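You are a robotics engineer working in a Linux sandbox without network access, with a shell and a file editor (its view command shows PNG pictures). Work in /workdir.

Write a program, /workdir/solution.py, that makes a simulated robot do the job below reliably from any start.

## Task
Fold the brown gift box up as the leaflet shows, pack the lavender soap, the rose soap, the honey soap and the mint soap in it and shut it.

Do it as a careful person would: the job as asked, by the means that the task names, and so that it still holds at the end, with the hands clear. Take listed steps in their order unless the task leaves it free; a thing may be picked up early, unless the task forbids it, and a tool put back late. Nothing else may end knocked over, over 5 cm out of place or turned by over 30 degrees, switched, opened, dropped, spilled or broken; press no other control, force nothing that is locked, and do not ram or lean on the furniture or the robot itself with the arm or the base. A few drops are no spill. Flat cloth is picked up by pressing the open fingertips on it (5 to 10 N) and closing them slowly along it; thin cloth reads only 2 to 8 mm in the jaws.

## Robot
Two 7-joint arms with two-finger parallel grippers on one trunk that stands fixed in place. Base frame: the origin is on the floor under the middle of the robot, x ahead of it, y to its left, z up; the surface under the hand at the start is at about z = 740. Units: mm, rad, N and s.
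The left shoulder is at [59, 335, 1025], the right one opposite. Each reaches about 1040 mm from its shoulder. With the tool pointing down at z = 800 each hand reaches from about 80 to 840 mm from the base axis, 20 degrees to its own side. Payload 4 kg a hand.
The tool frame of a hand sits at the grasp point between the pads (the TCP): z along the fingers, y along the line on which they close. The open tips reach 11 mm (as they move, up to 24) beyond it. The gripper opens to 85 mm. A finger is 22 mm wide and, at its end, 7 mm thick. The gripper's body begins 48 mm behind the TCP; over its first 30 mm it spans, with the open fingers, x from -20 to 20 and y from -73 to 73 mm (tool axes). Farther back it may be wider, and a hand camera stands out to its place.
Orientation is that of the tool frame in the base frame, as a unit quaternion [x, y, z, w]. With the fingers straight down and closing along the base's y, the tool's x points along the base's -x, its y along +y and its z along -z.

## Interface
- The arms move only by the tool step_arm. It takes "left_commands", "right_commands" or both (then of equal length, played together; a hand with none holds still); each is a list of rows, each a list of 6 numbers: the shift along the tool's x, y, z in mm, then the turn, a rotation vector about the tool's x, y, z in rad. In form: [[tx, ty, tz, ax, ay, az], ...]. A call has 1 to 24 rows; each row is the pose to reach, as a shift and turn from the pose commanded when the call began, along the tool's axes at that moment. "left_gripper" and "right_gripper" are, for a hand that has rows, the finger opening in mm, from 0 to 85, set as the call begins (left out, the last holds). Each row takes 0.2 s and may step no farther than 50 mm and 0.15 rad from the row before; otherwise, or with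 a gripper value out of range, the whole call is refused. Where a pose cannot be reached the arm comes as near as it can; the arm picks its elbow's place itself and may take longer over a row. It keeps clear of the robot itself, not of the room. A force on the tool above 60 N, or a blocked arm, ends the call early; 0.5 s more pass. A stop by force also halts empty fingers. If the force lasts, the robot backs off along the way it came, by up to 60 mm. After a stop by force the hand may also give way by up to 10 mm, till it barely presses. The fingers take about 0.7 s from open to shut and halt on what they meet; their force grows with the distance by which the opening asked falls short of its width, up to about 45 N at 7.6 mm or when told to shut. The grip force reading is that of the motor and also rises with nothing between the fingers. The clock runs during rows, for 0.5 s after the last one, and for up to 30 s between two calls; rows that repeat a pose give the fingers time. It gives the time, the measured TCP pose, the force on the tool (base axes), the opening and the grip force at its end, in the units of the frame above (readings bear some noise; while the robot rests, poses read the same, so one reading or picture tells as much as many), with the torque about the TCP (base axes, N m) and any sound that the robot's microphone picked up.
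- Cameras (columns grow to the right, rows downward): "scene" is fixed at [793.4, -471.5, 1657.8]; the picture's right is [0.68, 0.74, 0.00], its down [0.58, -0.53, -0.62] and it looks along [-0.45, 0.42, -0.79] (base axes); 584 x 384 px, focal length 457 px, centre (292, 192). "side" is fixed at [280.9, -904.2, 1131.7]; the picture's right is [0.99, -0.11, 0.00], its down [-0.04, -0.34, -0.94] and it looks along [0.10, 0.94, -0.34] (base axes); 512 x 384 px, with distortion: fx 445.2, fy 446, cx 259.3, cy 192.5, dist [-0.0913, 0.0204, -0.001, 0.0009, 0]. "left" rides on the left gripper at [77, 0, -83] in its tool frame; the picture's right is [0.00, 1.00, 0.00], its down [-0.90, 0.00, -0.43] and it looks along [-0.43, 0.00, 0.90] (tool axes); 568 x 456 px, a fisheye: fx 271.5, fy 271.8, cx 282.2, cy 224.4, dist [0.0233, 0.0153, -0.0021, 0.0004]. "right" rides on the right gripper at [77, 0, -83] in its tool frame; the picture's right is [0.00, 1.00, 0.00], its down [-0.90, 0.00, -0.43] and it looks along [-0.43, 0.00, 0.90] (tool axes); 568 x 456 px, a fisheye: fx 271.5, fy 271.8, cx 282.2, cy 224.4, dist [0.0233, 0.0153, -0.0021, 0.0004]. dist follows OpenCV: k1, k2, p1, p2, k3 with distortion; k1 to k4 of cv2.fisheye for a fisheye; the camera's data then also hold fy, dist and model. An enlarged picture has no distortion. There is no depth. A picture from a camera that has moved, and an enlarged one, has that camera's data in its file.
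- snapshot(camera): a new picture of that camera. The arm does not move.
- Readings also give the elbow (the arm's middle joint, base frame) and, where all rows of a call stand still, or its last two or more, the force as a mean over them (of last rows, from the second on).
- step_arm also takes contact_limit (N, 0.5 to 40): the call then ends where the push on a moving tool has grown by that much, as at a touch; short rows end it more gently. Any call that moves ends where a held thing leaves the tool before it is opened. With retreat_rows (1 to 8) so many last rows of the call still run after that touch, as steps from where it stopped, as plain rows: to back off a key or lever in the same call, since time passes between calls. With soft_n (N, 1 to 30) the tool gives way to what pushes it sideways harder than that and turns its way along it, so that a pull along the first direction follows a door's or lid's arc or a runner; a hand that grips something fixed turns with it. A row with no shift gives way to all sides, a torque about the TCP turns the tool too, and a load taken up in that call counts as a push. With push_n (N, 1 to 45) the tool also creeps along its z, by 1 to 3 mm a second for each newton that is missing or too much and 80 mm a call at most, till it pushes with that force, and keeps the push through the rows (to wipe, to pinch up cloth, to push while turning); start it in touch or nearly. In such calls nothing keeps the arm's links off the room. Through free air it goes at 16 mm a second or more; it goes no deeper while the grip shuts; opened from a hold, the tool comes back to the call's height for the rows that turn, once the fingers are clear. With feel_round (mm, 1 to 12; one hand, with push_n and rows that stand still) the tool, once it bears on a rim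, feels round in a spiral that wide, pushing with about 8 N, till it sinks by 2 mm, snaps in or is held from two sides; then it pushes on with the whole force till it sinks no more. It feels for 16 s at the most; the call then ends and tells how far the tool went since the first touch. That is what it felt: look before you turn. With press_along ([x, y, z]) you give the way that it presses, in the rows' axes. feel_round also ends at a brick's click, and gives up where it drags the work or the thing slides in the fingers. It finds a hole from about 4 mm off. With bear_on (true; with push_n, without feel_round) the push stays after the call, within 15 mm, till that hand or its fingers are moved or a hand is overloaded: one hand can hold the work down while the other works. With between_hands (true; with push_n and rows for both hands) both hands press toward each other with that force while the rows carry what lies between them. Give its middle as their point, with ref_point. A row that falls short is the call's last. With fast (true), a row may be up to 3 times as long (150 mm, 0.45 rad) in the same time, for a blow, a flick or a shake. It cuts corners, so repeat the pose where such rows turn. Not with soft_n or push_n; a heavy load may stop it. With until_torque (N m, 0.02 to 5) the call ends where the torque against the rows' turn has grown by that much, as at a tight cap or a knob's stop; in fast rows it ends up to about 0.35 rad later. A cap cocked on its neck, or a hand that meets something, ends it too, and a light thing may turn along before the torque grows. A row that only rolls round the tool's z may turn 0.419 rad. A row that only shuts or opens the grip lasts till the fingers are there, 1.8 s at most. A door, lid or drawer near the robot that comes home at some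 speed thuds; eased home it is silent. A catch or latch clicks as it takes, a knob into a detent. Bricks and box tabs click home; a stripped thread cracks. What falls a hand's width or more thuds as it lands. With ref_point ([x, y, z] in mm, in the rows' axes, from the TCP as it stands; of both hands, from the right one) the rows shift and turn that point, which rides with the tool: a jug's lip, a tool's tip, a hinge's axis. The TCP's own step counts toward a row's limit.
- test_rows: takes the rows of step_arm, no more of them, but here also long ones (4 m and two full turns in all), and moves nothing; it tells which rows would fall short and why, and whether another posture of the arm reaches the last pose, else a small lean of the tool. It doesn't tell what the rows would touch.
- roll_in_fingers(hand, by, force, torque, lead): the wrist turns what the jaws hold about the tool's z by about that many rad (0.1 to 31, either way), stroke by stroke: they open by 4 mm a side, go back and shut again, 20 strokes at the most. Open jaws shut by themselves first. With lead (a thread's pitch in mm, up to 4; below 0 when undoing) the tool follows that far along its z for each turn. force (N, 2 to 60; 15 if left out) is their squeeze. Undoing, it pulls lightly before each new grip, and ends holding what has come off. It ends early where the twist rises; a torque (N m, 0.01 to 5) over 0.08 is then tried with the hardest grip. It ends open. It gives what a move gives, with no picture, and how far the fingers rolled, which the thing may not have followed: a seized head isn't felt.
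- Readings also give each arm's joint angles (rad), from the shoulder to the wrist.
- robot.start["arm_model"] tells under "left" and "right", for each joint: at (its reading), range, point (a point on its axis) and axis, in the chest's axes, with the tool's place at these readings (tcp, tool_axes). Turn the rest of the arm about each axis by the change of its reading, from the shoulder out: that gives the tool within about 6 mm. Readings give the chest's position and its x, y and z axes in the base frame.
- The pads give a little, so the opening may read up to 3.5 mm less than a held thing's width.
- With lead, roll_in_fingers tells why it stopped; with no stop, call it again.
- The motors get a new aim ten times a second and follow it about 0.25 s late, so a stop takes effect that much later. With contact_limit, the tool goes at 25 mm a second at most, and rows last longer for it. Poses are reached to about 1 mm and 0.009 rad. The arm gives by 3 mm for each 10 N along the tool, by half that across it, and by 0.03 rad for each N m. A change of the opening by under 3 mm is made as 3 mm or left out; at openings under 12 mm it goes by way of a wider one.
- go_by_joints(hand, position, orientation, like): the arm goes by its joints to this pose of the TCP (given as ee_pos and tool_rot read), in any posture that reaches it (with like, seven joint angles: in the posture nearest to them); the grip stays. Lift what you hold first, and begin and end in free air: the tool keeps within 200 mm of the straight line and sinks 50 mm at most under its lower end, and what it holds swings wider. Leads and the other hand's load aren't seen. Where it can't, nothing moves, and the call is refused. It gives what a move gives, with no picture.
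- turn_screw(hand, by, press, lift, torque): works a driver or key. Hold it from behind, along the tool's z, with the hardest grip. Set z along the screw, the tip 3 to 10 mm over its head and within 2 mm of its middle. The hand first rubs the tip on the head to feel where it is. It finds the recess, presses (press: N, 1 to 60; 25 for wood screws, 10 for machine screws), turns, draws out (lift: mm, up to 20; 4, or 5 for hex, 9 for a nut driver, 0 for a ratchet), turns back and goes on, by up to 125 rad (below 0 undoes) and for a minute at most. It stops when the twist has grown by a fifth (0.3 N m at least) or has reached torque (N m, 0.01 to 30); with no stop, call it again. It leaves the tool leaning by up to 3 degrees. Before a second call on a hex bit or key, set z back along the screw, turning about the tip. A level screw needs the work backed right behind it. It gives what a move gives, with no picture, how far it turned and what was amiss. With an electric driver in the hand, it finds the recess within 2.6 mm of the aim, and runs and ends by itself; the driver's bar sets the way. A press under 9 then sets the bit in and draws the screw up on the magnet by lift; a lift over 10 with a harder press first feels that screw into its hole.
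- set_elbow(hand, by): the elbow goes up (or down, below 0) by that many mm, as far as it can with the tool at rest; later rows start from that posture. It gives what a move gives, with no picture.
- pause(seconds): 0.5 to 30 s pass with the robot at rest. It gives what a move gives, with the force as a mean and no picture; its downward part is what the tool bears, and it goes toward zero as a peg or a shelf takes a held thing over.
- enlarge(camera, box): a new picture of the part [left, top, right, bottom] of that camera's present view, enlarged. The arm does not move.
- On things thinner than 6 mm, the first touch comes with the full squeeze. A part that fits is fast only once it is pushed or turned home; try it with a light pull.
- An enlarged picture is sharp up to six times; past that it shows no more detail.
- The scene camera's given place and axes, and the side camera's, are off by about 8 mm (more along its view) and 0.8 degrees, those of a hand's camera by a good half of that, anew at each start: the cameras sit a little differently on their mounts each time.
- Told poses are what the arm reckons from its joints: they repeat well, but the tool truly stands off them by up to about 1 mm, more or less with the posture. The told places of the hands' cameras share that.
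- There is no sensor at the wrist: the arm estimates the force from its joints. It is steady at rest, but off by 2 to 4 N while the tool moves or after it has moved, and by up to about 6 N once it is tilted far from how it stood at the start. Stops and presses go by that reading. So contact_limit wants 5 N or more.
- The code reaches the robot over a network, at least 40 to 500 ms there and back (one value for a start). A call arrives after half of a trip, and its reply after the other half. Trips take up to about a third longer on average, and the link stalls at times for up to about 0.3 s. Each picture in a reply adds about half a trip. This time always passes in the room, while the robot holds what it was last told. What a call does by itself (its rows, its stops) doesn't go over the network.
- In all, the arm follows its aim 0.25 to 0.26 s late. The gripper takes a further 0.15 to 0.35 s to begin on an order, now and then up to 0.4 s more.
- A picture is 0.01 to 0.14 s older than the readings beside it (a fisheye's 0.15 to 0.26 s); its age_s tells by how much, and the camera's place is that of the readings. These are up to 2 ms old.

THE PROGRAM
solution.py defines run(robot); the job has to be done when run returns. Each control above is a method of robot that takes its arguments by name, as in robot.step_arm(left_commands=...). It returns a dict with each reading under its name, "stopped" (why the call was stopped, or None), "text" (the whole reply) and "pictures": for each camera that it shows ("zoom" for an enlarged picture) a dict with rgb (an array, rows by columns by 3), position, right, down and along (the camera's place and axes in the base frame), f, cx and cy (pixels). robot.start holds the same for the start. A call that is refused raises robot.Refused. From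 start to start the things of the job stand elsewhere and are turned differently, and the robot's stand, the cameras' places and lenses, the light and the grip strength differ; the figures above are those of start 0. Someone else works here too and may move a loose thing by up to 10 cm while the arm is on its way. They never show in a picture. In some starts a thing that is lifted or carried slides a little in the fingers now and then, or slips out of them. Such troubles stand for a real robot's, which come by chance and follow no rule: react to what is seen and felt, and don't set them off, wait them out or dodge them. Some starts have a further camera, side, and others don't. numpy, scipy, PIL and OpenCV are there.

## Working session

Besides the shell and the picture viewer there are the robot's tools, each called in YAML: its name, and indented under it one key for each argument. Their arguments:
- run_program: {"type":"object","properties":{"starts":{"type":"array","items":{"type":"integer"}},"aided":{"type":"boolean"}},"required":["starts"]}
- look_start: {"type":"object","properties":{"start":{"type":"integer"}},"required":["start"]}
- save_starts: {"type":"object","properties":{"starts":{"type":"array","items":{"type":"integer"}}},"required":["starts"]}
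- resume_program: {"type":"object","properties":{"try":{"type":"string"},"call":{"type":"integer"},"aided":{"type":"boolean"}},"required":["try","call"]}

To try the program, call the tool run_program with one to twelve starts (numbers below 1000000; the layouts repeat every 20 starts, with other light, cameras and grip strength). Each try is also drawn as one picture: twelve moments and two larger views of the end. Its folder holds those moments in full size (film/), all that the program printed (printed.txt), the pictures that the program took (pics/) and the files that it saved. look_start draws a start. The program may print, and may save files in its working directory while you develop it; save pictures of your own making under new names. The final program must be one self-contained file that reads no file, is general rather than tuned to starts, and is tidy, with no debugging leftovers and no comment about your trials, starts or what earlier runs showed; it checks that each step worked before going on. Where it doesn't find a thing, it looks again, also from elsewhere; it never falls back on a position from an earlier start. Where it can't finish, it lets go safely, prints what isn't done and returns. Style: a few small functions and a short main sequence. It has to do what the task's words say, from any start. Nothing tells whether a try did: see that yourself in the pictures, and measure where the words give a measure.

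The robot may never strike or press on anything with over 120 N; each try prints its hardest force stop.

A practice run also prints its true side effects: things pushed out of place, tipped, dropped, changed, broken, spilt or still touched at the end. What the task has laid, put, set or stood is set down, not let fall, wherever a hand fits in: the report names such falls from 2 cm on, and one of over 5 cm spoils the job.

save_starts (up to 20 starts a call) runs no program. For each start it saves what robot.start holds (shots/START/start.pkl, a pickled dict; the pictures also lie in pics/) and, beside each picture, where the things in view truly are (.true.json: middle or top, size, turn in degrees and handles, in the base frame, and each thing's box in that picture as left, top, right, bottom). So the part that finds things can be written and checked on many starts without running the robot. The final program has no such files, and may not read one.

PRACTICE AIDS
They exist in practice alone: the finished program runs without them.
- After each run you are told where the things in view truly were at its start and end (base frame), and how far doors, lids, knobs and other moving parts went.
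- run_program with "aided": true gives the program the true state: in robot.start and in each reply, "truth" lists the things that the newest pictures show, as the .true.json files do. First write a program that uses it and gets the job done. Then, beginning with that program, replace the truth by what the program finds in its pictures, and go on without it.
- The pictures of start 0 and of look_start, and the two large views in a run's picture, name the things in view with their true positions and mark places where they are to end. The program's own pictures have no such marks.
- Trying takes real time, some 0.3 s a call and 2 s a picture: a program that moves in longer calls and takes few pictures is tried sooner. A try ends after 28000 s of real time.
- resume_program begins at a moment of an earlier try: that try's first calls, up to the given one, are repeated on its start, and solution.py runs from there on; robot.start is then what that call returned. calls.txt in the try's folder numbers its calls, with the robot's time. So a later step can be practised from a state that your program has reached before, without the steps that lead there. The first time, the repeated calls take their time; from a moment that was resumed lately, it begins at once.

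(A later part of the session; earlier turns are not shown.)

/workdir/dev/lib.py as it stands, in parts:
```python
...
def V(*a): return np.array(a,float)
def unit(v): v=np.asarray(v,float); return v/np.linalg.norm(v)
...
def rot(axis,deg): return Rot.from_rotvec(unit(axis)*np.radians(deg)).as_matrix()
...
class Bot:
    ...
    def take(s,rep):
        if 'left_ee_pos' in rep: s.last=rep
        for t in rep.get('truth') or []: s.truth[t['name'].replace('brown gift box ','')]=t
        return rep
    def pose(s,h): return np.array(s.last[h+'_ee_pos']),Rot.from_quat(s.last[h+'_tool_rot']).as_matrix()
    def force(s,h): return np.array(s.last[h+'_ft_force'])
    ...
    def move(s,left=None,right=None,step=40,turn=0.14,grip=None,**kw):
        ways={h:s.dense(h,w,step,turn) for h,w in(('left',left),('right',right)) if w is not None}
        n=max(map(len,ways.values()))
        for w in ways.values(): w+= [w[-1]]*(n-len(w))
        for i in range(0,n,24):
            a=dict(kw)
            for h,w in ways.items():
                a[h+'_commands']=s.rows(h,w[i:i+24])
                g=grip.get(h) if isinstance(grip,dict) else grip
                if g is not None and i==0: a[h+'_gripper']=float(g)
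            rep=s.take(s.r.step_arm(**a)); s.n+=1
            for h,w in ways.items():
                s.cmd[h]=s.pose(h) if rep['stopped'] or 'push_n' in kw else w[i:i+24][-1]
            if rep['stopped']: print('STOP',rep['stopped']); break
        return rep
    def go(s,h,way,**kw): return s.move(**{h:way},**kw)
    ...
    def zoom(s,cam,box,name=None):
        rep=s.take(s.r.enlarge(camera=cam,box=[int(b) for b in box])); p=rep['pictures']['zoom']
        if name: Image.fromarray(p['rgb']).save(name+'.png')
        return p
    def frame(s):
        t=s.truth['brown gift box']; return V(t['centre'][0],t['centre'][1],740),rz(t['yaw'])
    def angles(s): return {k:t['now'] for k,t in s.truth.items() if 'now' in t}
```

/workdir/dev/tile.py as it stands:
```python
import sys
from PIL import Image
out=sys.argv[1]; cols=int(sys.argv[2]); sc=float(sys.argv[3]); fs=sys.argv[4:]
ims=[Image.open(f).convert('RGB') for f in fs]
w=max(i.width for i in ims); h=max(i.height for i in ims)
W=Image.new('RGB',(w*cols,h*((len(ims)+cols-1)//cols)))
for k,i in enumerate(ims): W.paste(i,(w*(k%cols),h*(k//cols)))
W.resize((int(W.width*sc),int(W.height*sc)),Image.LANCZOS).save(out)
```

View /workdir/pics/t.png

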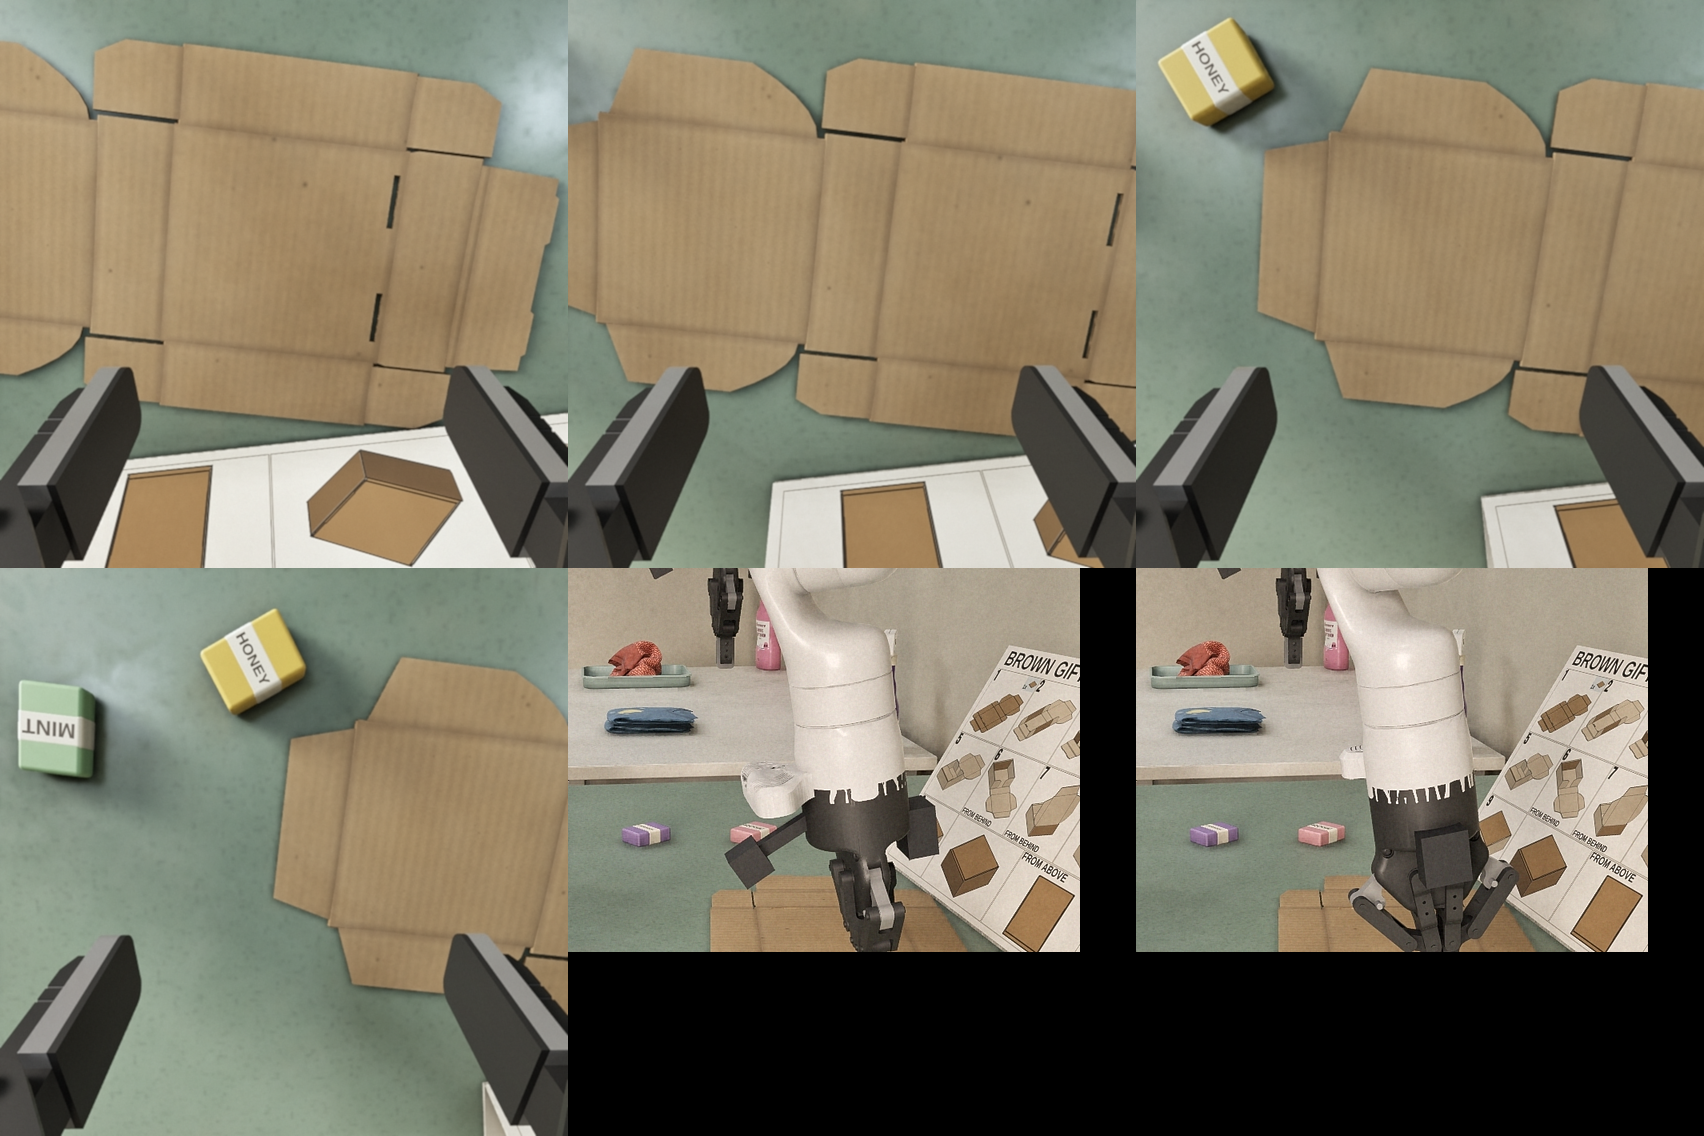

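```bash
cd /workdir; cat > dev/rect.py <<'EOF'
import pickle,numpy as np,cv2
from PIL import Image
a=np.radians(173.2); B=np.array([[np.cos(a),-np.sin(a),0],[np.sin(a),np.cos(a),0],[0,0,1]]); c=np.array([519.7,70.8,743])
S=3
ys,xs=np.meshgrid(np.arange(-200,340,1/S),np.arange(-140,140,1/S))
P=c+np.stack([xs,ys,0*xs],-1)@B.T
outs=[]
for i in (0,2):
    p=pickle.load(open(f'runs/003_start0/top{i}.pkl','rb'))
    d=P-p['position']; z=d@p['along']
    u=p['cx']+p['f']*(d@p['right'])/z; v=p['cy']+p['f']*(d@p['down'])/z
    outs.append(cv2.remap(p['rgb'],u.astype('f4'),v.astype('f4'),cv2.INTER_CUBIC))
im=np.where((ys<100)[...,None],outs[0],outs[1]).copy()
for y in range(-200,340,20):
    cv2.line(im,((y+200)*S,0),((y+200)*S,im.shape[0]),(0,0,255),1) if y%100==0 else None
    cv2.putText(im,str(y),((y+200)*S,12),0,0.4,(255,255,0))
    for x in range(-140,140,20): cv2.circle(im,((y+200)*S,(x+140)*S),1,(255,0,0),-1)
for x in range(-140,140,20): cv2.putText(im,str(x),(0,(x+140)*S),0,0.4,(255,255,0))
Image.fromarray(im).save('pics/t.png')
EOF
python3 dev/rect.py
```

```text
(no output)
```

View /workdir/pics/t.png

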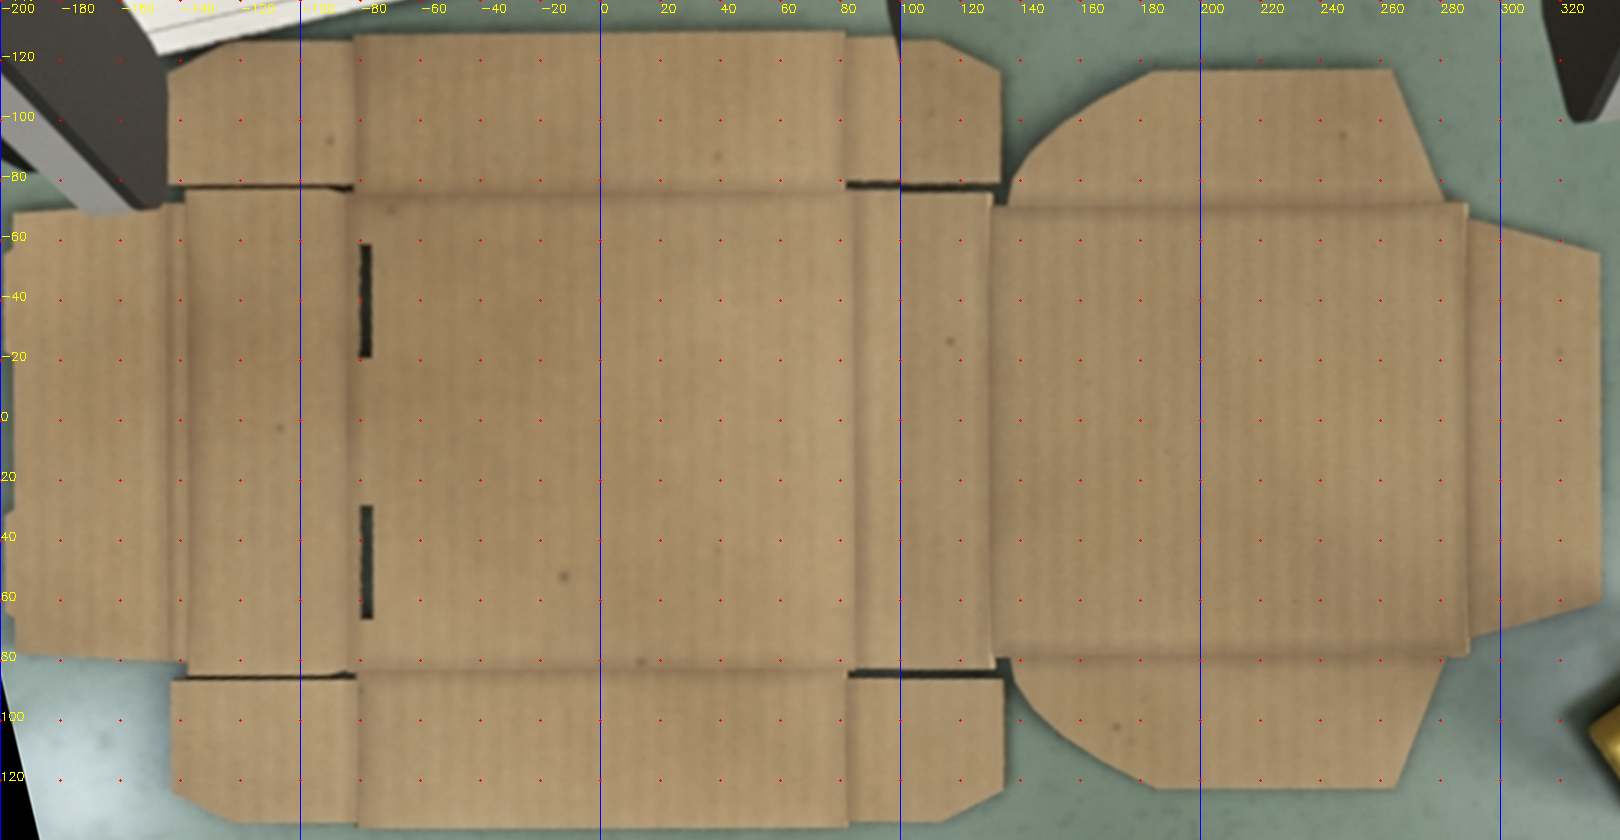

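```bash
cd /workdir; python3 - <<'EOF'
s=open('dev/lib.py').read()
s=s.replace("""            for h,w in ways.items():
                s.cmd[h]=s.pose(h) if rep['stopped'] or 'push_n' in kw else w[i:i+24][-1]
            if rep['stopped']: print('STOP',rep['stopped']); break
""","""            extra=[l for l in rep['text'].split('\\n') if not l.startswith(('time','left_','right_','chest'))]
            if extra: print('   NOTE',extra)
            for h,w in ways.items():
                off=np.linalg.norm(s.pose(h)[0]-w[i:i+24][-1][0])
                if off>8: print('   OFF',h,off)
                s.cmd[h]=s.pose(h) if rep['stopped'] or 'push_n' in kw or off>8 else w[i:i+24][-1]
            if rep['stopped']: print('STOP',rep['stopped']); break
""")
s+='''
def ori(z,x):
    z=unit(z); x=unit(np.asarray(x,float)-np.dot(x,z)*z); return np.column_stack([x,np.cross(z,x),z])
'''
open('dev/lib.py','w').write(s)
EOF
cat > dev/e2.py <<'EOF'
def run(robot):
    b=Bot(robot); c,B=b.frame()
    W=lambda x,y,z: c+B@V(x,y,z)
    def show(tag,h='right'):
        p,R=b.pose(h); a=b.angles(); t=b.truth['brown gift box']
        print(tag,'tip',B.T@(p+24*R[:,2]-c),'F',B.T@b.force(h),'FL',B.T@b.force('left'),'side',a.get('right side'),a.get('right front ear'),a.get('right back ear'),t['centre'],t['yaw'])
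    RL=B@rot([1,0,0],20)@ori([0,0,-1],[1,0,0])
    RR=B@ori([0,0,-1],[0,-1,0])
    T=lambda p,R:(p-24*R[:,2],R)
    b.move(left=[T(W(0,-50,100),RL),T(W(0,-50,15),RL)],right=[T(W(135,50,100),RR),T(W(145,50,15),RR)],grip=0)
    show('above');show('aboveL','left')
    b.go('left',[T(W(0,-50,-5),RL)],contact_limit=6,step=2); show('touchL','left')
    b.go('left',[b.cmd['left']]*5,push_n=10,bear_on=True); show('bear','left')
    for z in (4,2,1,0,-1,-2,0.5):
        b.go('right',[T(W(145,50,z),RR)]*3); show(f'z {z}')
    for x in (138,136,135,134,133,132):
        b.go('right',[T(W(x,50,0.5),RR)]*3); show(f'x {x}')
    b.zoom('side',[230,150,390,270],'a0')
    for a in (3,6,10,20,30):
        t=np.radians(a)
        b.go('right',[T(W(76.5+48.5*np.cos(t)+7,50,0.5+51*np.sin(t)),RR)]*2,step=3); show(f'a {a}')
    b.zoom('side',[230,150,390,270],'a1')
EOF
cat dev/lib.py dev/e2.py > solution.py
```

```text
(no output)
```

run_program:
  starts: [0]
  aided: true

```text
start 0: the program ran to its end; ended at 31 s after 23 calls; force stops 0; side effects: gift box is still touched; picture: runs/004_start0/film.png
truly, at the start (base frame, mm): brown gift box middle [520.0, 71.0, 741.0], turned 173.0 degrees; lavender soap middle [348.0, 447.0, 749.0], turned -146.0 degrees; brown gift box inside top [520.0, 69.0, 743.0], turned 173.0 degrees; rose soap middle [494.0, 432.0, 749.0], turned -138.0 degrees; honey soap middle [382.0, -273.0, 749.0], turned -62.0 degrees; mint soap middle [422.0, -401.0, 749.0], turned 173.0 degrees; brown gift box lid middle [496.0, -137.0, 741.0], turned to 0.0 degrees (shut 90.0, open 0.0); brown gift box left lid wing middle [586.0, -151.0, 741.0], turned to 0.0 degrees (shut 90.0, open 0.0); brown gift box back wall middle [507.0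, -35.0, 741.0], turned to -0.0 degrees (shut 90.0, open 0.0); brown gift box left back ear middle [609.0, -47.0, 741.0], turned to 0.0 degrees (shut 90.0, open 0.0); brown gift box lid flap middle [484.0, -233.0, 741.0], turned to 0.0 degrees (shut 90.0, open 0.0); brown gift box right lid wing middle [404.0, -129.0, 741.0], turned to 0.0 degrees (shut 90.0, open 0.0); brown gift box inner wall middle [539.0, 235.0, 741.0], turned to 0.0 degrees (shut 90.0, open 0.0); brown gift box wall top middle [535.0, 206.0, 741.0], turned to -0.0 degrees (shut 90.0, open 0.0); brown gift box right back ear middle [406.0, -23.0, 741.0], turned to 0.0 degrees (shut 90.0, open 0.0); brown gift box front wall middle [532.0, 178.0, 741.0], turned to -0.0 degrees (shut 90.0, open 0.0)
truly, at the end (base frame, mm): brown gift box middle [521.0, 71.0, 741.0], turned 174.0 degrees; lavender soap middle [348.0, 447.0, 749.0], turned -146.0 degrees; brown gift box inside top [521.0, 69.0, 743.0], turned 174.0 degrees; rose soap middle [494.0, 432.0, 749.0], turned -138.0 degrees; honey soap middle [382.0, -273.0, 749.0], turned -62.0 degrees; mint soap middle [422.0, -401.0, 749.0], turned 173.0 degrees; brown gift box front wall middle [533.0, 177.0, 742.0], turned to 0.0 degrees (shut 90.0, open 0.0); brown gift box right side middle [419.0, 82.0, 742.0], turned to 0.2 degrees (shut 90.0, open 0.0); brown gift box right back ear middle [408.0, -24.0, 742.0], turned to 0.0 degrees (shut 90.0, open 0.0); brown gift box wall top middle [536.0, 206.0, 742.0], turned to -0.0 degrees (shut 90.0, open 0.0); brown gift box inner wall middle [539.0, 234.0, 742.0], turned to -0.0 degrees (shut 90.0, open 0.0); brown gift box left front ear middle [634.0, 166.0, 742.0], turned to 0.0 degrees (shut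 90.0, open 0.0); brown gift box right front ear middle [431.0, 189.0, 742.0], turned to 0.0 degrees (shut 90.0, open 0.0); brown gift box left side middle [622.0, 59.0, 742.0], turned to 0.0 degrees (shut 90.0, open 0.0); brown gift box back wall middle [509.0, -36.0, 741.0], turned to -0.0 degrees (shut 90.0, open 0.0); brown gift box right lid wing middle [406.0, -131.0, 742.0], turned to 0.0 degrees (shut 90.0, open 0.0)
truly, parts that move: brown gift box lid turns from 90 (shut) to 0 (open) degrees: 0 at the start, 0 to 0 on the way, 0 at the end; brown gift box left lid wing turns from 90 (shut) to 0 (open) degrees: 0 at the start, 0 to 0 on the way, 0 at the end; brown gift box back wall turns from 90 (shut) to 0 (open) degrees: -0 at the start, -0 to -0 on the way, -0 at the end; brown gift box left back ear turns from 90 (shut) to 0 (open) degrees: 0 at the start, 0 to 0 on the way, 0 at the end; brown gift box lid flap turns from 90 (shut) to 0 (open) degrees: 0 at the start, 0 to 0 on the way, 0 at the end; brown gift box right lid wing turns from 90 (shut) to 0 (open) degrees: 0 at the start, 0 to 0 on the way, 0 at the end; brown gift box inner wall turns from 90 (shut) to 0 (open) degrees: 0 at the start, 0 to 0 on the way, -0 at the end; brown gift box wall top turns from 90 (shut) to 0 (open) degrees: -0 at the start, -0 to -0 on the way, -0 at the end
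 0.0 0.0 [520.0, 71.0, 741.0] 173.0
   NOTE ["right joints allow a turn about the tool's z of: [4.538, -3.316]"]
z -2 tip [144.9  50.    0. ] F [-0.7 -1.1  4.5] FL [ 2.1 -1.6  9.6] side 0.0 0.0 0.0 [520.0, 71.0, 741.0] 173.0
   NOTE ["right joints allow a turn about the tool's z of: [4.538, -3.316]"]
z 0.5 tip [144.   50.9  -0.3] F [-0.7 -1.2 -0.4] FL [ 2.1 -1.6  9.6] side 0.0 0.0 0.0 [520.0, 71.0, 741.0] 173.0
   NOTE ["right joints allow a turn about the tool's z of: [4.538, -3.316]"]
x 138 tip [137.4  50.3   0. ] F [-0.3 -2.  -0.4] FL [ 2.2 -1.6  9.7] side 0.0 0.0 0.0 [520.0, 71.0, 741.0] 173.0
   NOTE ["right joints allow a turn about the tool's z of: [4.538, -3.316]"]
x 136 tip [135.9  50.2   0.3] F [-0.8 -1.8 -0.2] FL [ 1.9 -1.6  9.7] side 0.0 0.0 0.0 [520.0, 71.0, 741.0] 173.0
   NOTE ["right joints allow a turn about the tool's z of: [4.538, -3.316]"]
x 135 tip [134.8  50.2  -0.1] F [-1.1 -1.2 -1.3] FL [ 2.3 -1.7  9.7] side 0.0 0.0 0.0 [520.0, 71.0, 741.0] 173.0
   NOTE ["right joints allow a turn about the tool's z of: [4.538, -3.316]"]
x 134 tip [133.4  50.    0.3] F [-1.4 -1.9 -0.7] FL [ 2.  -1.7  9.7] side -0.0 0.0 0.0 [520.0, 71.0, 741.0] 173.0
   NOTE ["right joints allow a turn about the tool's z of: [4.538, -3.316]"]
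x 133 tip [133.1  50.4  -0.1] F [-0.4 -2.2 -0.4] FL [ 2.  -1.2  9.5] side 0.0 0.0 0.0 [520.0, 71.0, 741.0] 173.0
   NOTE ["right joints allow a turn about the tool's z of: [4.538, -3.316]"]
x 132 tip [132.6  50.5  -0.1] F [ 0.8 -0.9 -0.2] FL [ 1.7 -1.2  9.3] side -0.0 0.0 0.0 [520.0, 71.0, 741.0] 173.0
   NOTE ["right joints allow a turn about the tool's z of: [4.538, -3.316]"]
a 3 tip [131.6  50.5   2.8] F [ 1.9 -2.1 -1.1] FL [ 0.9 -1.1  9.1] side 2.4 0.0 0.0 [521.0, 71.0, 741.0] 174.0
   NOTE ["right joints allow a turn about the tool's z of: [4.538, -3.316]"]
a 6 tip [130.7  50.2   5.4] F [ 0.3 -2.2 -0.1] FL [ 1.1 -1.2  9.3] side 0.2 0.0 0.0 [521.0, 71.0, 741.0] 174.0
   NOTE ["right joints allow a turn about the tool's z of: [4.538, -3.316]"]
a 10 tip [130.5  49.9   8.6] F [-0.2 -1.6 -1. ] FL [ 1.2 -1.2  9.3] side 0.2 0.0 0.0 [521.0, 71.0, 741.0] 174.0
   NOTE ["right joints allow a turn about the tool's z of: [4.538, -3.316]"]
a 20 tip [128.   50.1  17.5] F [ 0.1 -0.7 -1.9] FL [ 2.5 -2.  11.1] side 0.2 0.0 0.0 [521.0, 71.0, 741.0] 174.0
   NOTE ["right joints allow a turn about the tool's z of: [4.538, -3.316]"]
a 30 tip [125.1  50.6  25.2] F [ 0.4 -0.3 -2.3] FL [ 2.4 -1.7  9.8] side 0.2 0.0 0.0 [521.0, 71.0, 741.0] 174.0
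```

```bash
cd /workdir; sed -i "s/('time','left_','right_','chest')/('time','left_','right_','chest','left joints','right joints')/" dev/lib.py
cat > dev/e2.py <<'EOF'
def run(robot):
    b=Bot(robot); c,B=b.frame()
    W=lambda x,y,z: c+B@V(x,y,z)
    def show(tag,h='right'):
        p,R=b.pose(h); a=b.angles(); t=b.truth['brown gift box']
        print(tag,B.T@(p+24*R[:,2]-c),'F',B.T@b.force(h),B.T@b.force('left'),a.get('right side'),a.get('right front ear'),t['centre'][:2],t['yaw'])
    RL=B@rot([1,0,0],25)@ori([0,0,-1],[1,0,0])
    RR=B@ori([0,0,-1],[0,-1,0])
    RR=B@rot([1,0,0],-0)@ori([0,0,-1],[0,1,0]) if 0 else RR
    T=lambda p,R:(p-24*R[:,2],R)
    b.move(left=[T(W(-55,0,100),RL),T(W(-55,0,12),RL)],right=[T(W(145,0,100),RR),T(W(145,0,15),RR)],grip=0)
    b.go('left',[T(W(-55,0,-5),RL)],contact_limit=6,step=2); show('touchL','left')
    b.go('left',[b.cmd['left']]*5,push_n=15,bear_on=True); show('bear','left')
    b.go('right',[T(W(145,0,-0.5),RR)]*3); show('down')
    b.go('right',[T(W(131,0,-0.5),RR)]*2,step=3); show('in')
    for a in (3,6,12,20,30,45,60,75,90):
        t=np.radians(a)
        b.go('right',[T(W(76.5+47.5*np.cos(t)+7,0,-0.5+51*np.sin(t)-max(0,a-30)/4),RR)]*2,step=3); show(f'a {a}')
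        if a==30: b.zoom('side',[230,150,390,270],'a0')
    b.zoom('side',[230,150,390,270],'a1')
    b.go('right',[T(W(140,0,50),RR)]*2,step=5); show('rel')
    b.take(robot.pause(seconds=5)); show('5s')
    b.take(robot.pause(seconds=30)); show('35s')
    b.zoom('side',[230,150,390,270],'a2')
EOF
cat dev/lib.py dev/e2.py > solution.py
```

```text
(no output)
```

run_program:
  starts: [0]
  aided: true

```text
start 0: the program ran to its end; ended at 64 s after 20 calls; force stops 0; side effects: gift box is still touched; picture: runs/005_start0/film.png
truly, at the start (base frame, mm): brown gift box middle [520.0, 71.0, 741.0], turned 173.0 degrees; lavender soap middle [348.0, 447.0, 749.0], turned -146.0 degrees; brown gift box inside top [520.0, 69.0, 743.0], turned 173.0 degrees; rose soap middle [494.0, 432.0, 749.0], turned -138.0 degrees; honey soap middle [382.0, -273.0, 749.0], turned -62.0 degrees; mint soap middle [422.0, -401.0, 749.0], turned 173.0 degrees; brown gift box lid middle [496.0, -137.0, 741.0], turned to 0.0 degrees (shut 90.0, open 0.0); brown gift box left lid wing middle [586.0, -151.0, 741.0], turned to 0.0 degrees (shut 90.0, open 0.0); brown gift box back wall middle [507.0, -35.0, 741.0], turned to -0.0 degrees (shut 90.0, open 0.0); brown gift box left back ear middle [609.0, -47.0, 741.0], turned to 0.0 degrees (shut 90.0, open 0.0); brown gift box lid flap middle [484.0, -233.0, 741.0], turned to 0.0 degrees (shut 90.0, open 0.0); brown gift box right lid wing middle [404.0, -129.0, 741.0], turned to 0.0 degrees (shut 90.0, open 0.0); brown gift box inner wall middle [539.0, 235.0, 741.0], turned to 0.0 degrees (shut 90.0, open 0.0); brown gift box wall top middle [535.0, 206.0, 741.0], turned to -0.0 degrees (shut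 90.0, open 0.0); brown gift box right back ear middle [406.0, -23.0, 741.0], turned to 0.0 degrees (shut 90.0, open 0.0); brown gift box front wall middle [532.0, 178.0, 741.0], turned to -0.0 degrees (shut 90.0, open 0.0)
truly, at the end (base frame, mm): brown gift box middle [522.0, 68.0, 741.0], turned 173.0 degrees; lavender soap middle [348.0, 447.0, 749.0], turned -146.0 degrees; brown gift box inside top [522.0, 66.0, 743.0], turned 173.0 degrees; rose soap middle [494.0, 432.0, 749.0], turned -138.0 degrees; honey soap middle [382.0, -273.0, 749.0], turned -62.0 degrees; mint soap middle [422.0, -401.0, 749.0], turned 173.0 degrees; brown gift box left side middle [623.0, 56.0, 742.0], turned to 0.0 degrees (shut 90.0, open 0.0); brown gift box right side middle [420.0, 79.0, 742.0], turned to 0.8 degrees (shut 90.0, open 0.0); brown gift box left front ear middle [636.0, 163.0, 742.0], turned to 0.0 degrees (shut 90.0, open 0.0); brown gift box front wall middle [534.0, 174.0, 742.0], turned to 0.0 degrees (shut 90.0, open 0.0); brown gift box left back ear middle [611.0, -50.0, 742.0], turned to 0.0 degrees (shut 90.0, open 0.0); brown gift box back wall middle [510.0, -39.0, 741.0], turned to 0.0 degrees (shut 90.0, open 0.0); brown gift box right front ear middle [433.0, 186.0, 742.0], turned to -0.0 degrees (shut 90.0, open 0.0); brown gift box right back ear middle [408.0, -27.0, 742.0], turned to 0.0 degrees (shut 90.0, open 0.0); brown gift box wall top middle [537.0, 203.0, 742.0], turned to -0.0 degrees (shut 90.0, open 0.0); brown gift box inner wall middle [541.0, 231.0, 742.0], turned to -0.0 degrees (shut 90.0, open 0.0)
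truly, parts that move: brown gift box lid turns from 90 (shut) to 0 (open) degrees: 0 at the start, 0 to 0 on the way, 0 at the end; brown gift box left lid wing turns from 90 (shut) to 0 (open) degrees: 0 at the start, 0 to 0 on the way, 0 at the end; brown gift box back wall turns from 90 (shut) to 0 (open) degrees: -0 at the start, -0 to -0 on the way, 0 at the end; brown gift box left back ear turns from 90 (shut) to 0 (open) degrees: 0 at the start, 0 to 0 on the way, 0 at the end; brown gift box lid flap turns from 90 (shut) to 0 (open) degrees: 0 at the start, 0 to 0 on the way, 0 at the end; brown gift box right lid wing turns from 90 (shut) to 0 (open) degrees: 0 at the start, 0 to 0 on the way, 0 at the end; brown gift box inner wall turns from 90 (shut) to 0 (open) degrees: 0 at the start, 0 to 0 on the way, -0 at the end; brown gift box wall top turns from 90 (shut) to 0 (open) degrees: -0 at the start, -0 to -0 on the way, -0 at the end
   NOTE ["stopped in row 8 (left hand): the force on the tool changed by as much as was asked; the commanded pose now lies on the row's line, as far along as the tool got"]
   OFF left 8.656602506724354
STOP stopped in row 8 (left hand): the force on the tool changed by as much as was asked; the commanded pose now lies on the row's line, as far along as the tool got
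touchL [-55.1   0.3   3.6] F [ 1.6 -0.4  4.4] [ 1.6 -0.4  4.4] -0.0 0.0 [520.0, 71.0] 173.0
bear [-56.4   1.6   2.6] F [ 4.1 -4.5 15. ] [ 4.1 -4.5 15. ] 0.0 0.0 [521.0, 70.0] 173.0
down [144.6  -0.2   0. ] F [ 0.7 -1.5 -0.6] [ 3.8 -4.1 15. ] 0.0 0.0 [521.0, 70.0] 173.0
in [131.7   0.6   0.2] F [ 3.1 -1.2  0.3] [ 3.2 -3.3 14.2] -0.0 0.0 [521.0, 69.0] 173.0
a 3 [131.6   0.7   1.6] F [ 2.3 -0.6 -0.8] [ 2.8 -3.1 14. ] 1.7 0.0 [521.0, 69.0] 173.0
a 6 [131.1   0.9   3.8] F [ 1.  -1.1 -3. ] [ 3.  -3.2 13.9] 4.1 0.0 [522.0, 69.0] 173.0
a 12 [128.9   0.1  10.3] F [-0.7 -2.5  0.3] [ 2.8 -2.8 14.1] 0.8 0.0 [522.0, 69.0] 173.0
a 20 [127.8  -0.1  17.8] F [ 0.3 -2.8  0. ] [ 2.9 -3.  14.1] 0.8 0.0 [522.0, 69.0] 173.0
a 30 [124.1   0.6  25. ] F [ 1.3 -0.7 -1.8] [ 2.8 -2.7 14.1] 0.8 0.0 [522.0, 69.0] 173.0
a 45 [117.2   0.   32.1] F [ 0.9 -0.2  0.7] [ 2.7 -3.  13.7] 0.8 0.0 [522.0, 69.0] 173.0
a 60 [106.3   0.2  36.9] F [ 1.5 -1.8 -1.9] [ 2.6 -3.  13.8] 0.8 0.0 [522.0, 69.0] 173.0
a 75 [95.2  0.1 37.7] F [ 0.1 -2.  -0.6] [ 2.6 -2.8 14. ] 0.8 0.0 [522.0, 68.0] 173.0
a 90 [83.   0.2 35.4] F [-1.  -1.2 -2.2] [ 3.6 -3.5 16. ] 0.8 0.0 [522.0, 68.0] 173.0
rel [139.9   0.6  50.7] F [-0.  -1.3 -0.1] [ 3.7 -3.6 15.7] 0.8 0.0 [522.0, 68.0] 173.0
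5s [139.7   0.6  50.5] F [ 0.1 -1.4 -0.2] [ 3.7 -3.5 15.6] 0.8 0.0 [522.0, 68.0] 173.0
35s [139.6   0.5  50.5] F [ 0.1 -1.6  0. ] [ 2.7 -2.7 15.4] 0.8 -0.0 [522.0, 68.0] 173.0
```

```bash
cd /workdir; python3 - <<'EOF'
s=open('dev/lib.py').read()
s=s.replace("""            if extra: print('   NOTE',extra)
""","""            if extra and not rep['stopped']: print('   NOTE',extra)
""").replace("if off>8: print('   OFF',h,off)","if off>8 and not rep['stopped']: print('   OFF',h,off)").replace("print('STOP',rep['stopped']); break","print('STOP',rep['stopped'][:70]); break")
open('dev/lib.py','w').write(s)
EOF
cat > dev/e2.py <<'EOF'
def run(robot):
    b=Bot(robot); c,B=b.frame()
    W=lambda x,y,z: c+B@V(x,y,z)
    def show(tag,h='right'):
        p,R=b.pose(h); a=b.angles(); t=b.truth['brown gift box']
        print(tag,B.T@(p+24*R[:,2]-c),'F',B.T@b.force(h),B.T@b.force('left'),a.get('right side'),t['centre'][:2],t['yaw'])
    RL=B@rot([1,0,0],25)@ori([0,0,-1],[1,0,0])
    RR=B@ori([0,0,-1],[0,-1,0])
    T=lambda p,R:(p-24*R[:,2],R)
    b.move(left=[T(W(-55,0,100),RL),T(W(-55,0,12),RL)],right=[T(W(145,0,100),RR),T(W(145,0,15),RR)],grip=0)
    b.go('left',[T(W(-55,0,-5),RL)],contact_limit=6,step=2); show('touchL','left')
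    b.go('left',[b.cmd['left']]*5,push_n=20,bear_on=True,press_along=list(RL.T@V(0,0,-1))); show('bear','left')
    b.go('right',[T(W(140,0,-0.5),RR)]*3); show('down')
    arc=lambda a,r: T(W(76.5+r*np.cos(np.radians(a))+7,0,-0.5+51*np.sin(np.radians(a))-max(0,a-30)/4),RR)
    b.go('right',[arc(0,46),arc(5,45),arc(10,44),arc(15,44)],step=3); show('15')
    b.zoom('side',[230,150,390,270],'a0')
    for a in (20,30,45,60,75,90):
        b.go('right',[arc(a,45)]*2,step=3); show(f'a {a}')
    b.zoom('side',[230,150,390,270],'a1')
    b.go('right',[T(W(140,0,50),RR)]*2,step=5); show('rel')
    b.take(robot.pause(seconds=5)); show('5s')
    b.take(robot.pause(seconds=30)); show('35s')
    b.zoom('side',[230,150,390,270],'a2')
EOF
cat dev/lib.py dev/e2.py > solution.py
```

```text
(no output)
```

run_program:
  starts: [0]
  aided: true

```text
start 0: the program ran to its end; ended at 61 s after 17 calls; force stops 0; side effects: gift box is still touched; picture: runs/006_start0/film.png
truly, at the start (base frame, mm): brown gift box middle [520.0, 71.0, 741.0], turned 173.0 degrees; lavender soap middle [348.0, 447.0, 749.0], turned -146.0 degrees; brown gift box inside top [520.0, 69.0, 743.0], turned 173.0 degrees; rose soap middle [494.0, 432.0, 749.0], turned -138.0 degrees; honey soap middle [382.0, -273.0, 749.0], turned -62.0 degrees; mint soap middle [422.0, -401.0, 749.0], turned 173.0 degrees; brown gift box lid middle [496.0, -137.0, 741.0], turned to 0.0 degrees (shut 90.0, open 0.0); brown gift box left lid wing middle [586.0, -151.0, 741.0], turned to 0.0 degrees (shut 90.0, open 0.0); brown gift box back wall middle [507.0, -35.0, 741.0], turned to -0.0 degrees (shut 90.0, open 0.0); brown gift box left back ear middle [609.0, -47.0, 741.0],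 turned to 0.0 degrees (shut 90.0, open 0.0); brown gift box lid flap middle [484.0, -233.0, 741.0], turned to 0.0 degrees (shut 90.0, open 0.0); brown gift box right lid wing middle [404.0, -129.0, 741.0], turned to 0.0 degrees (shut 90.0, open 0.0); brown gift box inner wall middle [539.0, 235.0, 741.0], turned to 0.0 degrees (shut 90.0, open 0.0); brown gift box wall top middle [535.0, 206.0, 741.0], turned to -0.0 degrees (shut 90.0, open 0.0); brown gift box right back ear middle [406.0, -23.0, 741.0], turned to 0.0 degrees (shut 90.0, open 0.0); brown gift box front wall middle [532.0, 178.0, 741.0], turned to -0.0 degrees (shut 90.0, open 0.0)
truly, at the end (base frame, mm): brown gift box middle [523.0, 70.0, 741.0], turned 174.0 degrees; lavender soap middle [348.0, 447.0, 749.0], turned -146.0 degrees; brown gift box inside top [523.0, 68.0, 743.0], turned 174.0 degrees; rose soap middle [494.0, 432.0, 749.0], turned -138.0 degrees; honey soap middle [382.0, -273.0, 749.0], turned -62.0 degrees; mint soap middle [422.0, -401.0, 749.0], turned 173.0 degrees; brown gift box left side middle [624.0, 58.0, 742.0], turned to 0.1 degrees (shut 90.0, open 0.0); brown gift box right side middle [421.0, 81.0, 742.0], turned to 0.0 degrees (shut 90.0, open 0.0); brown gift box left front ear middle [636.0, 165.0, 742.0], turned to 0.0 degrees (shut 90.0, open 0.0); brown gift box front wall middle [535.0, 176.0, 742.0], turned to 0.0 degrees (shut 90.0, open 0.0); brown gift box left back ear middle [612.0, -48.0, 742.0], turned to 0.0 degrees (shut 90.0, open 0.0); brown gift box back wall middle [511.0, -37.0, 741.0], turned to 0.0 degrees (shut 90.0, open 0.0); brown gift box right front ear middle [434.0, 188.0, 742.0], turned to 0.0 degrees (shut 90.0, open 0.0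); brown gift box right back ear middle [409.0, -25.0, 742.0], turned to 0.0 degrees (shut 90.0, open 0.0); brown gift box wall top middle [538.0, 205.0, 742.0], turned to -0.0 degrees (shut 90.0, open 0.0); brown gift box inner wall middle [541.0, 233.0, 742.0], turned to -0.0 degrees (shut 90.0, open 0.0)
truly, parts that move: brown gift box lid turns from 90 (shut) to 0 (open) degrees: 0 at the start, 0 to 0 on the way, 0 at the end; brown gift box left lid wing turns from 90 (shut) to 0 (open) degrees: 0 at the start, 0 to 0 on the way, 0 at the end; brown gift box back wall turns from 90 (shut) to 0 (open) degrees: -0 at the start, -0 to -0 on the way, 0 at the end; brown gift box left back ear turns from 90 (shut) to 0 (open) degrees: 0 at the start, 0 to 0 on the way, 0 at the end; brown gift box lid flap turns from 90 (shut) to 0 (open) degrees: 0 at the start, 0 to 0 on the way, 0 at the end; brown gift box right lid wing turns from 90 (shut) to 0 (open) degrees: 0 at the start, 0 to 0 on the way, 0 at the end; brown gift box inner wall turns from 90 (shut) to 0 (open) degrees: 0 at the start, 0 to 0 on the way, -0 at the end; brown gift box wall top turns from 90 (shut) to 0 (open) degrees: -0 at the start, -0 to -0 on the way, -0 at the end
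STOP stopped in row 8 (left hand): the force on the tool changed by as much
touchL [-55.1   0.3   3.6] F [ 1.6 -0.4  4.4] [ 1.6 -0.4  4.4] -0.0 [520.0, 71.0] 173.0
bear [-55.3   0.3   2.5] F [ 6.5 -3.5 20.7] [ 6.5 -3.5 20.7] 0.0 [520.0, 71.0] 173.0
down [140.    0.7   0.1] F [ 0.4 -1.7 -0.4] [ 6.2 -3.1 20.7] 0.0 [520.0, 71.0] 173.0
15 [125.3  -0.1  13.4] F [-0.8  0.2 -0.7] [ 3.6 -2.3 20.2] 0.0 [522.0, 70.0] 173.0
a 20 [125.3   0.6  17.3] F [-2.9 -1.6 -1.2] [ 3.8 -2.2 20.4] 0.0 [522.0, 70.0] 173.0
a 30 [121.9  -0.3  25.7] F [-0.2 -3.3 -1.9] [ 3.6 -2.1 20.3] 0.0 [522.0, 70.0] 173.0
a 45 [114.9   0.3  32.2] F [ 0.1 -1.5 -1.4] [ 3.9 -2.1 20.6] 0.0 [522.0, 70.0] 173.0
a 60 [105.2   0.4  36.4] F [-0.6 -1.3 -0.9] [ 3.6 -2.  20.4] 0.0 [522.0, 70.0] 173.0
a 75 [95.1  0.3 37.8] F [ 0.3 -1.2 -0.8] [ 3.5 -2.3 20.3] 0.0 [522.0, 70.0] 173.0
a 90 [83.1  0.5 35.7] F [ 0.6 -1.4 -0.4] [ 3.6 -2.2 20.4] 0.0 [522.0, 70.0] 173.0
rel [140.1   0.6  50.4] F [-0.2 -0.5 -0.5] [ 3.5 -1.9 20. ] 0.0 [523.0, 70.0] 173.0
5s [140.    0.6  50.1] F [-0.1 -0.5 -0.4] [ 3.3 -1.9 20.1] 0.0 [523.0, 70.0] 173.0
35s [140.    0.6  50.1] F [-0.2 -0.7 -0.3] [ 2.8 -1.6 20. ] 0.0 [523.0, 70.0] 174.0
```

```bash
cd /workdir; cat > dev/e3.py <<'EOF'
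def run(robot):
    b=Bot(robot); c,B=b.frame()
    W=lambda x,y,z: c+B@V(x,y,z)
    log=open('log.txt','w')
    def show(tag,h='right'):
        p,R=b.pose(h); a=b.angles(); t=b.truth['brown gift box']
        print(tag,B.T@(p+24*R[:,2]-c),'F',B.T@b.force(h),a.get('right side'),t['centre'][:2],file=log,flush=True)
    RL=B@rot([1,0,0],25)@ori([0,0,-1],[1,0,0])
    RR=B@ori([0,0,-1],[0,-1,0])
    T=lambda p,R:(p-24*R[:,2],R)
    b.move(left=[T(W(-55,0,100),RL),T(W(-55,0,12),RL)],right=[T(W(145,0,100),RR),T(W(145,0,15),RR)],grip=0)
    b.go('left',[T(W(-55,0,-5),RL)],contact_limit=6,step=2)
    b.go('left',[b.cmd['left']]*5,push_n=30,bear_on=True,press_along=list(RL.T@V(0,0,-1))); show('bear','left')
    b.go('right',[T(W(140,0,-0.5),RR)]*3); show('down')
    for x in (135,133,132,131,130,129,128,127,126,125):
        b.go('right',[T(W(x,0,-0.5),RR)]*2); show(f'x {x}')
        if x in(132,128): b.zoom('right',[235,230,335,330],f'a{x}')
    b.go('right',[T(W(140,0,10),RR)]*2)
    b.zoom('right',[235,230,335,330],'a0')
    b.go('right',[T(W(140,0,60),RR)]*2)
    b.zoom('side',[245,180,330,244],'a1')
    b.zoom('left',[0,0,568,456],'a2')
EOF
cat dev/lib.py dev/e3.py > solution.py
```

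```text
(no output)
```

run_program:
  starts: [0]
  aided: true

```text
start 0: the program ran to its end; ended at 24 s after 21 calls; force stops 0; side effects: gift box is still touched; picture: runs/007_start0/film.png
truly, at the start (base frame, mm): brown gift box middle [520.0, 71.0, 741.0], turned 173.0 degrees; lavender soap middle [348.0, 447.0, 749.0], turned -146.0 degrees; brown gift box inside top [520.0, 69.0, 743.0], turned 173.0 degrees; rose soap middle [494.0, 432.0, 749.0], turned -138.0 degrees; honey soap middle [382.0, -273.0, 749.0], turned -62.0 degrees; mint soap middle [422.0, -401.0, 749.0], turned 173.0 degrees; brown gift box lid middle [496.0, -137.0, 741.0], turned to 0.0 degrees (shut 90.0, open 0.0); brown gift box left lid wing middle [586.0, -151.0, 741.0], turned to 0.0 degrees (shut 90.0, open 0.0); brown gift box back wall middle [507.0, -35.0, 741.0], turned to -0.0 degrees (shut 90.0, open 0.0); brown gift box left back ear middle [609.0, -47.0, 741.0], turned to 0.0 degrees (shut 90.0, open 0.0); brown gift box lid flap middle [484.0, -233.0, 741.0], turned to 0.0 degrees (shut 90.0, open 0.0); brown gift box right lid wing middle [404.0, -129.0, 741.0], turned to 0.0 degrees (shut 90.0, open 0.0); brown gift box inner wall middle [539.0, 235.0, 741.0], turned to 0.0 degrees (shut 90.0, open 0.0); brown gift box wall top middle [535.0, 206.0, 741.0], turned to -0.0 degrees (shut 90.0, open 0.0); brown gift box right back ear middle [406.0, -23.0, 741.0], turned to 0.0 degrees (shut 90.0, open 0.0); brown gift box front wall middle [532.0, 178.0, 741.0], turned to -0.0 degrees (shut 90.0, open 0.0)
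truly, at the end (base frame, mm): brown gift box middle [523.0, 70.0, 741.0], turned 173.0 degrees; lavender soap middle [348.0, 447.0, 749.0], turned -146.0 degrees; brown gift box inside top [522.0, 68.0, 743.0], turned 173.0 degrees; rose soap middle [494.0, 432.0, 749.0], turned -138.0 degrees; honey soap middle [382.0, -273.0, 749.0], turned -62.0 degrees; mint soap middle [422.0, -401.0, 749.0], turned 173.0 degrees; brown gift box left side middle [624.0, 58.0, 741.0], turned to 0.0 degrees (shut 90.0, open 0.0); brown gift box right side middle [421.0, 82.0, 742.0], turned to 1.3 degrees (shut 90.0, open 0.0); brown gift box left front ear middle [637.0, 165.0, 742.0], turned to 0.1 degrees (shut 90.0, open 0.0); brown gift box front wall middle [535.0, 177.0, 742.0], turned to 0.0 degrees (shut 90.0, open 0.0); brown gift box left back ear middle [611.0, -48.0, 742.0], turned to 0.0 degrees (shut 90.0, open 0.0); brown gift box back wall middle [510.0, -36.0, 741.0], turned to 0.0 degrees (shut 90.0, open 0.0); brown gift box wall top middle [539.0, 205.0, 742.0], turned to -0.0 degrees (shut 90.0, open 0.0); brown gift box right front ear middle [434.0, 189.0, 742.0], turned to 0.0 degrees (shut 90.0, open 0.0); brown gift box right back ear middle [409.0, -24.0, 742.0], turned to 0.0 degrees (shut 90.0, open 0.0); brown gift box inner wall middle [542.0, 234.0, 742.0], turned to -0.0 degrees (shut 90.0, open 0.0)
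truly, parts that move: brown gift box lid turns from 90 (shut) to 0 (open) degrees: 0 at the start, 0 to 0 on the way, 0 at the end; brown gift box left lid wing turns from 90 (shut) to 0 (open) degrees: 0 at the start, 0 to 0 on the way, 0 at the end; brown gift box back wall turns from 90 (shut) to 0 (open) degrees: -0 at the start, -0 to -0 on the way, 0 at the end; brown gift box left back ear turns from 90 (shut) to 0 (open) degrees: 0 at the start, 0 to 0 on the way, 0 at the end; brown gift box lid flap turns from 90 (shut) to 0 (open) degrees: 0 at the start, 0 to 0 on the way, 0 at the end; brown gift box right lid wing turns from 90 (shut) to 0 (open) degrees: 0 at the start, 0 to 0 on the way, 0 at the end; brown gift box inner wall turns from 90 (shut) to 0 (open) degrees: 0 at the start, 0 to 0 on the way, -0 at the end; brown gift box wall top turns from 90 (shut) to 0 (open) degrees: -0 at the start, -0 to -0 on the way, -0 at the end
STOP stopped in row 8 (left hand): the force on the tool changed by as much
```

```bash
cd /workdir; d=$(ls -d runs/*|tail -1); cat $d/log.txt; python3 dev/tile.py pics/t.png 3 0.8 $d/a*.png
```

```text
bear [-55.4   0.4   2.2] F [10.  -5.2 31.2] 0.0 [520.0, 71.0]
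down [140.2  -0.   -0.2] F [-0.1 -1.5 -0.3] 0.0 [520.0, 71.0]
x 135 [135.    0.1   0.5] F [ 0.4 -0.8 -1.1] 0.0 [520.0, 71.0]
x 133 [133.3   0.3  -0.1] F [ 2.7 -0.4  1.1] 0.0 [520.0, 71.0]
x 132 [132.9   0.3  -0.1] F [ 4.  -1.   1.3] -0.0 [520.0, 71.0]
x 131 [132.4   0.2  -0.2] F [ 4.6 -0.   1.9] -0.0 [521.0, 71.0]
x 130 [132.    0.2  -0.2] F [ 5.3 -0.6  1.9] -0.0 [521.0, 71.0]
x 129 [132.    0.2  -0.2] F [ 5.7 -0.5  1.9] -0.0 [521.0, 71.0]
x 128 [131.5  -0.    0. ] F [ 5.9 -0.3  2.4] -0.0 [522.0, 70.0]
x 127 [131.1  -0.    0.1] F [6.6 0.  2.7] -0.0 [522.0, 70.0]
x 126 [130.3   0.2   0.1] F [ 7.3 -0.6  2.6] -0.0 [522.0, 70.0]
x 125 [130.    0.2   0.1] F [8.6 1.  3.2] -0.0 [522.0, 70.0]
```

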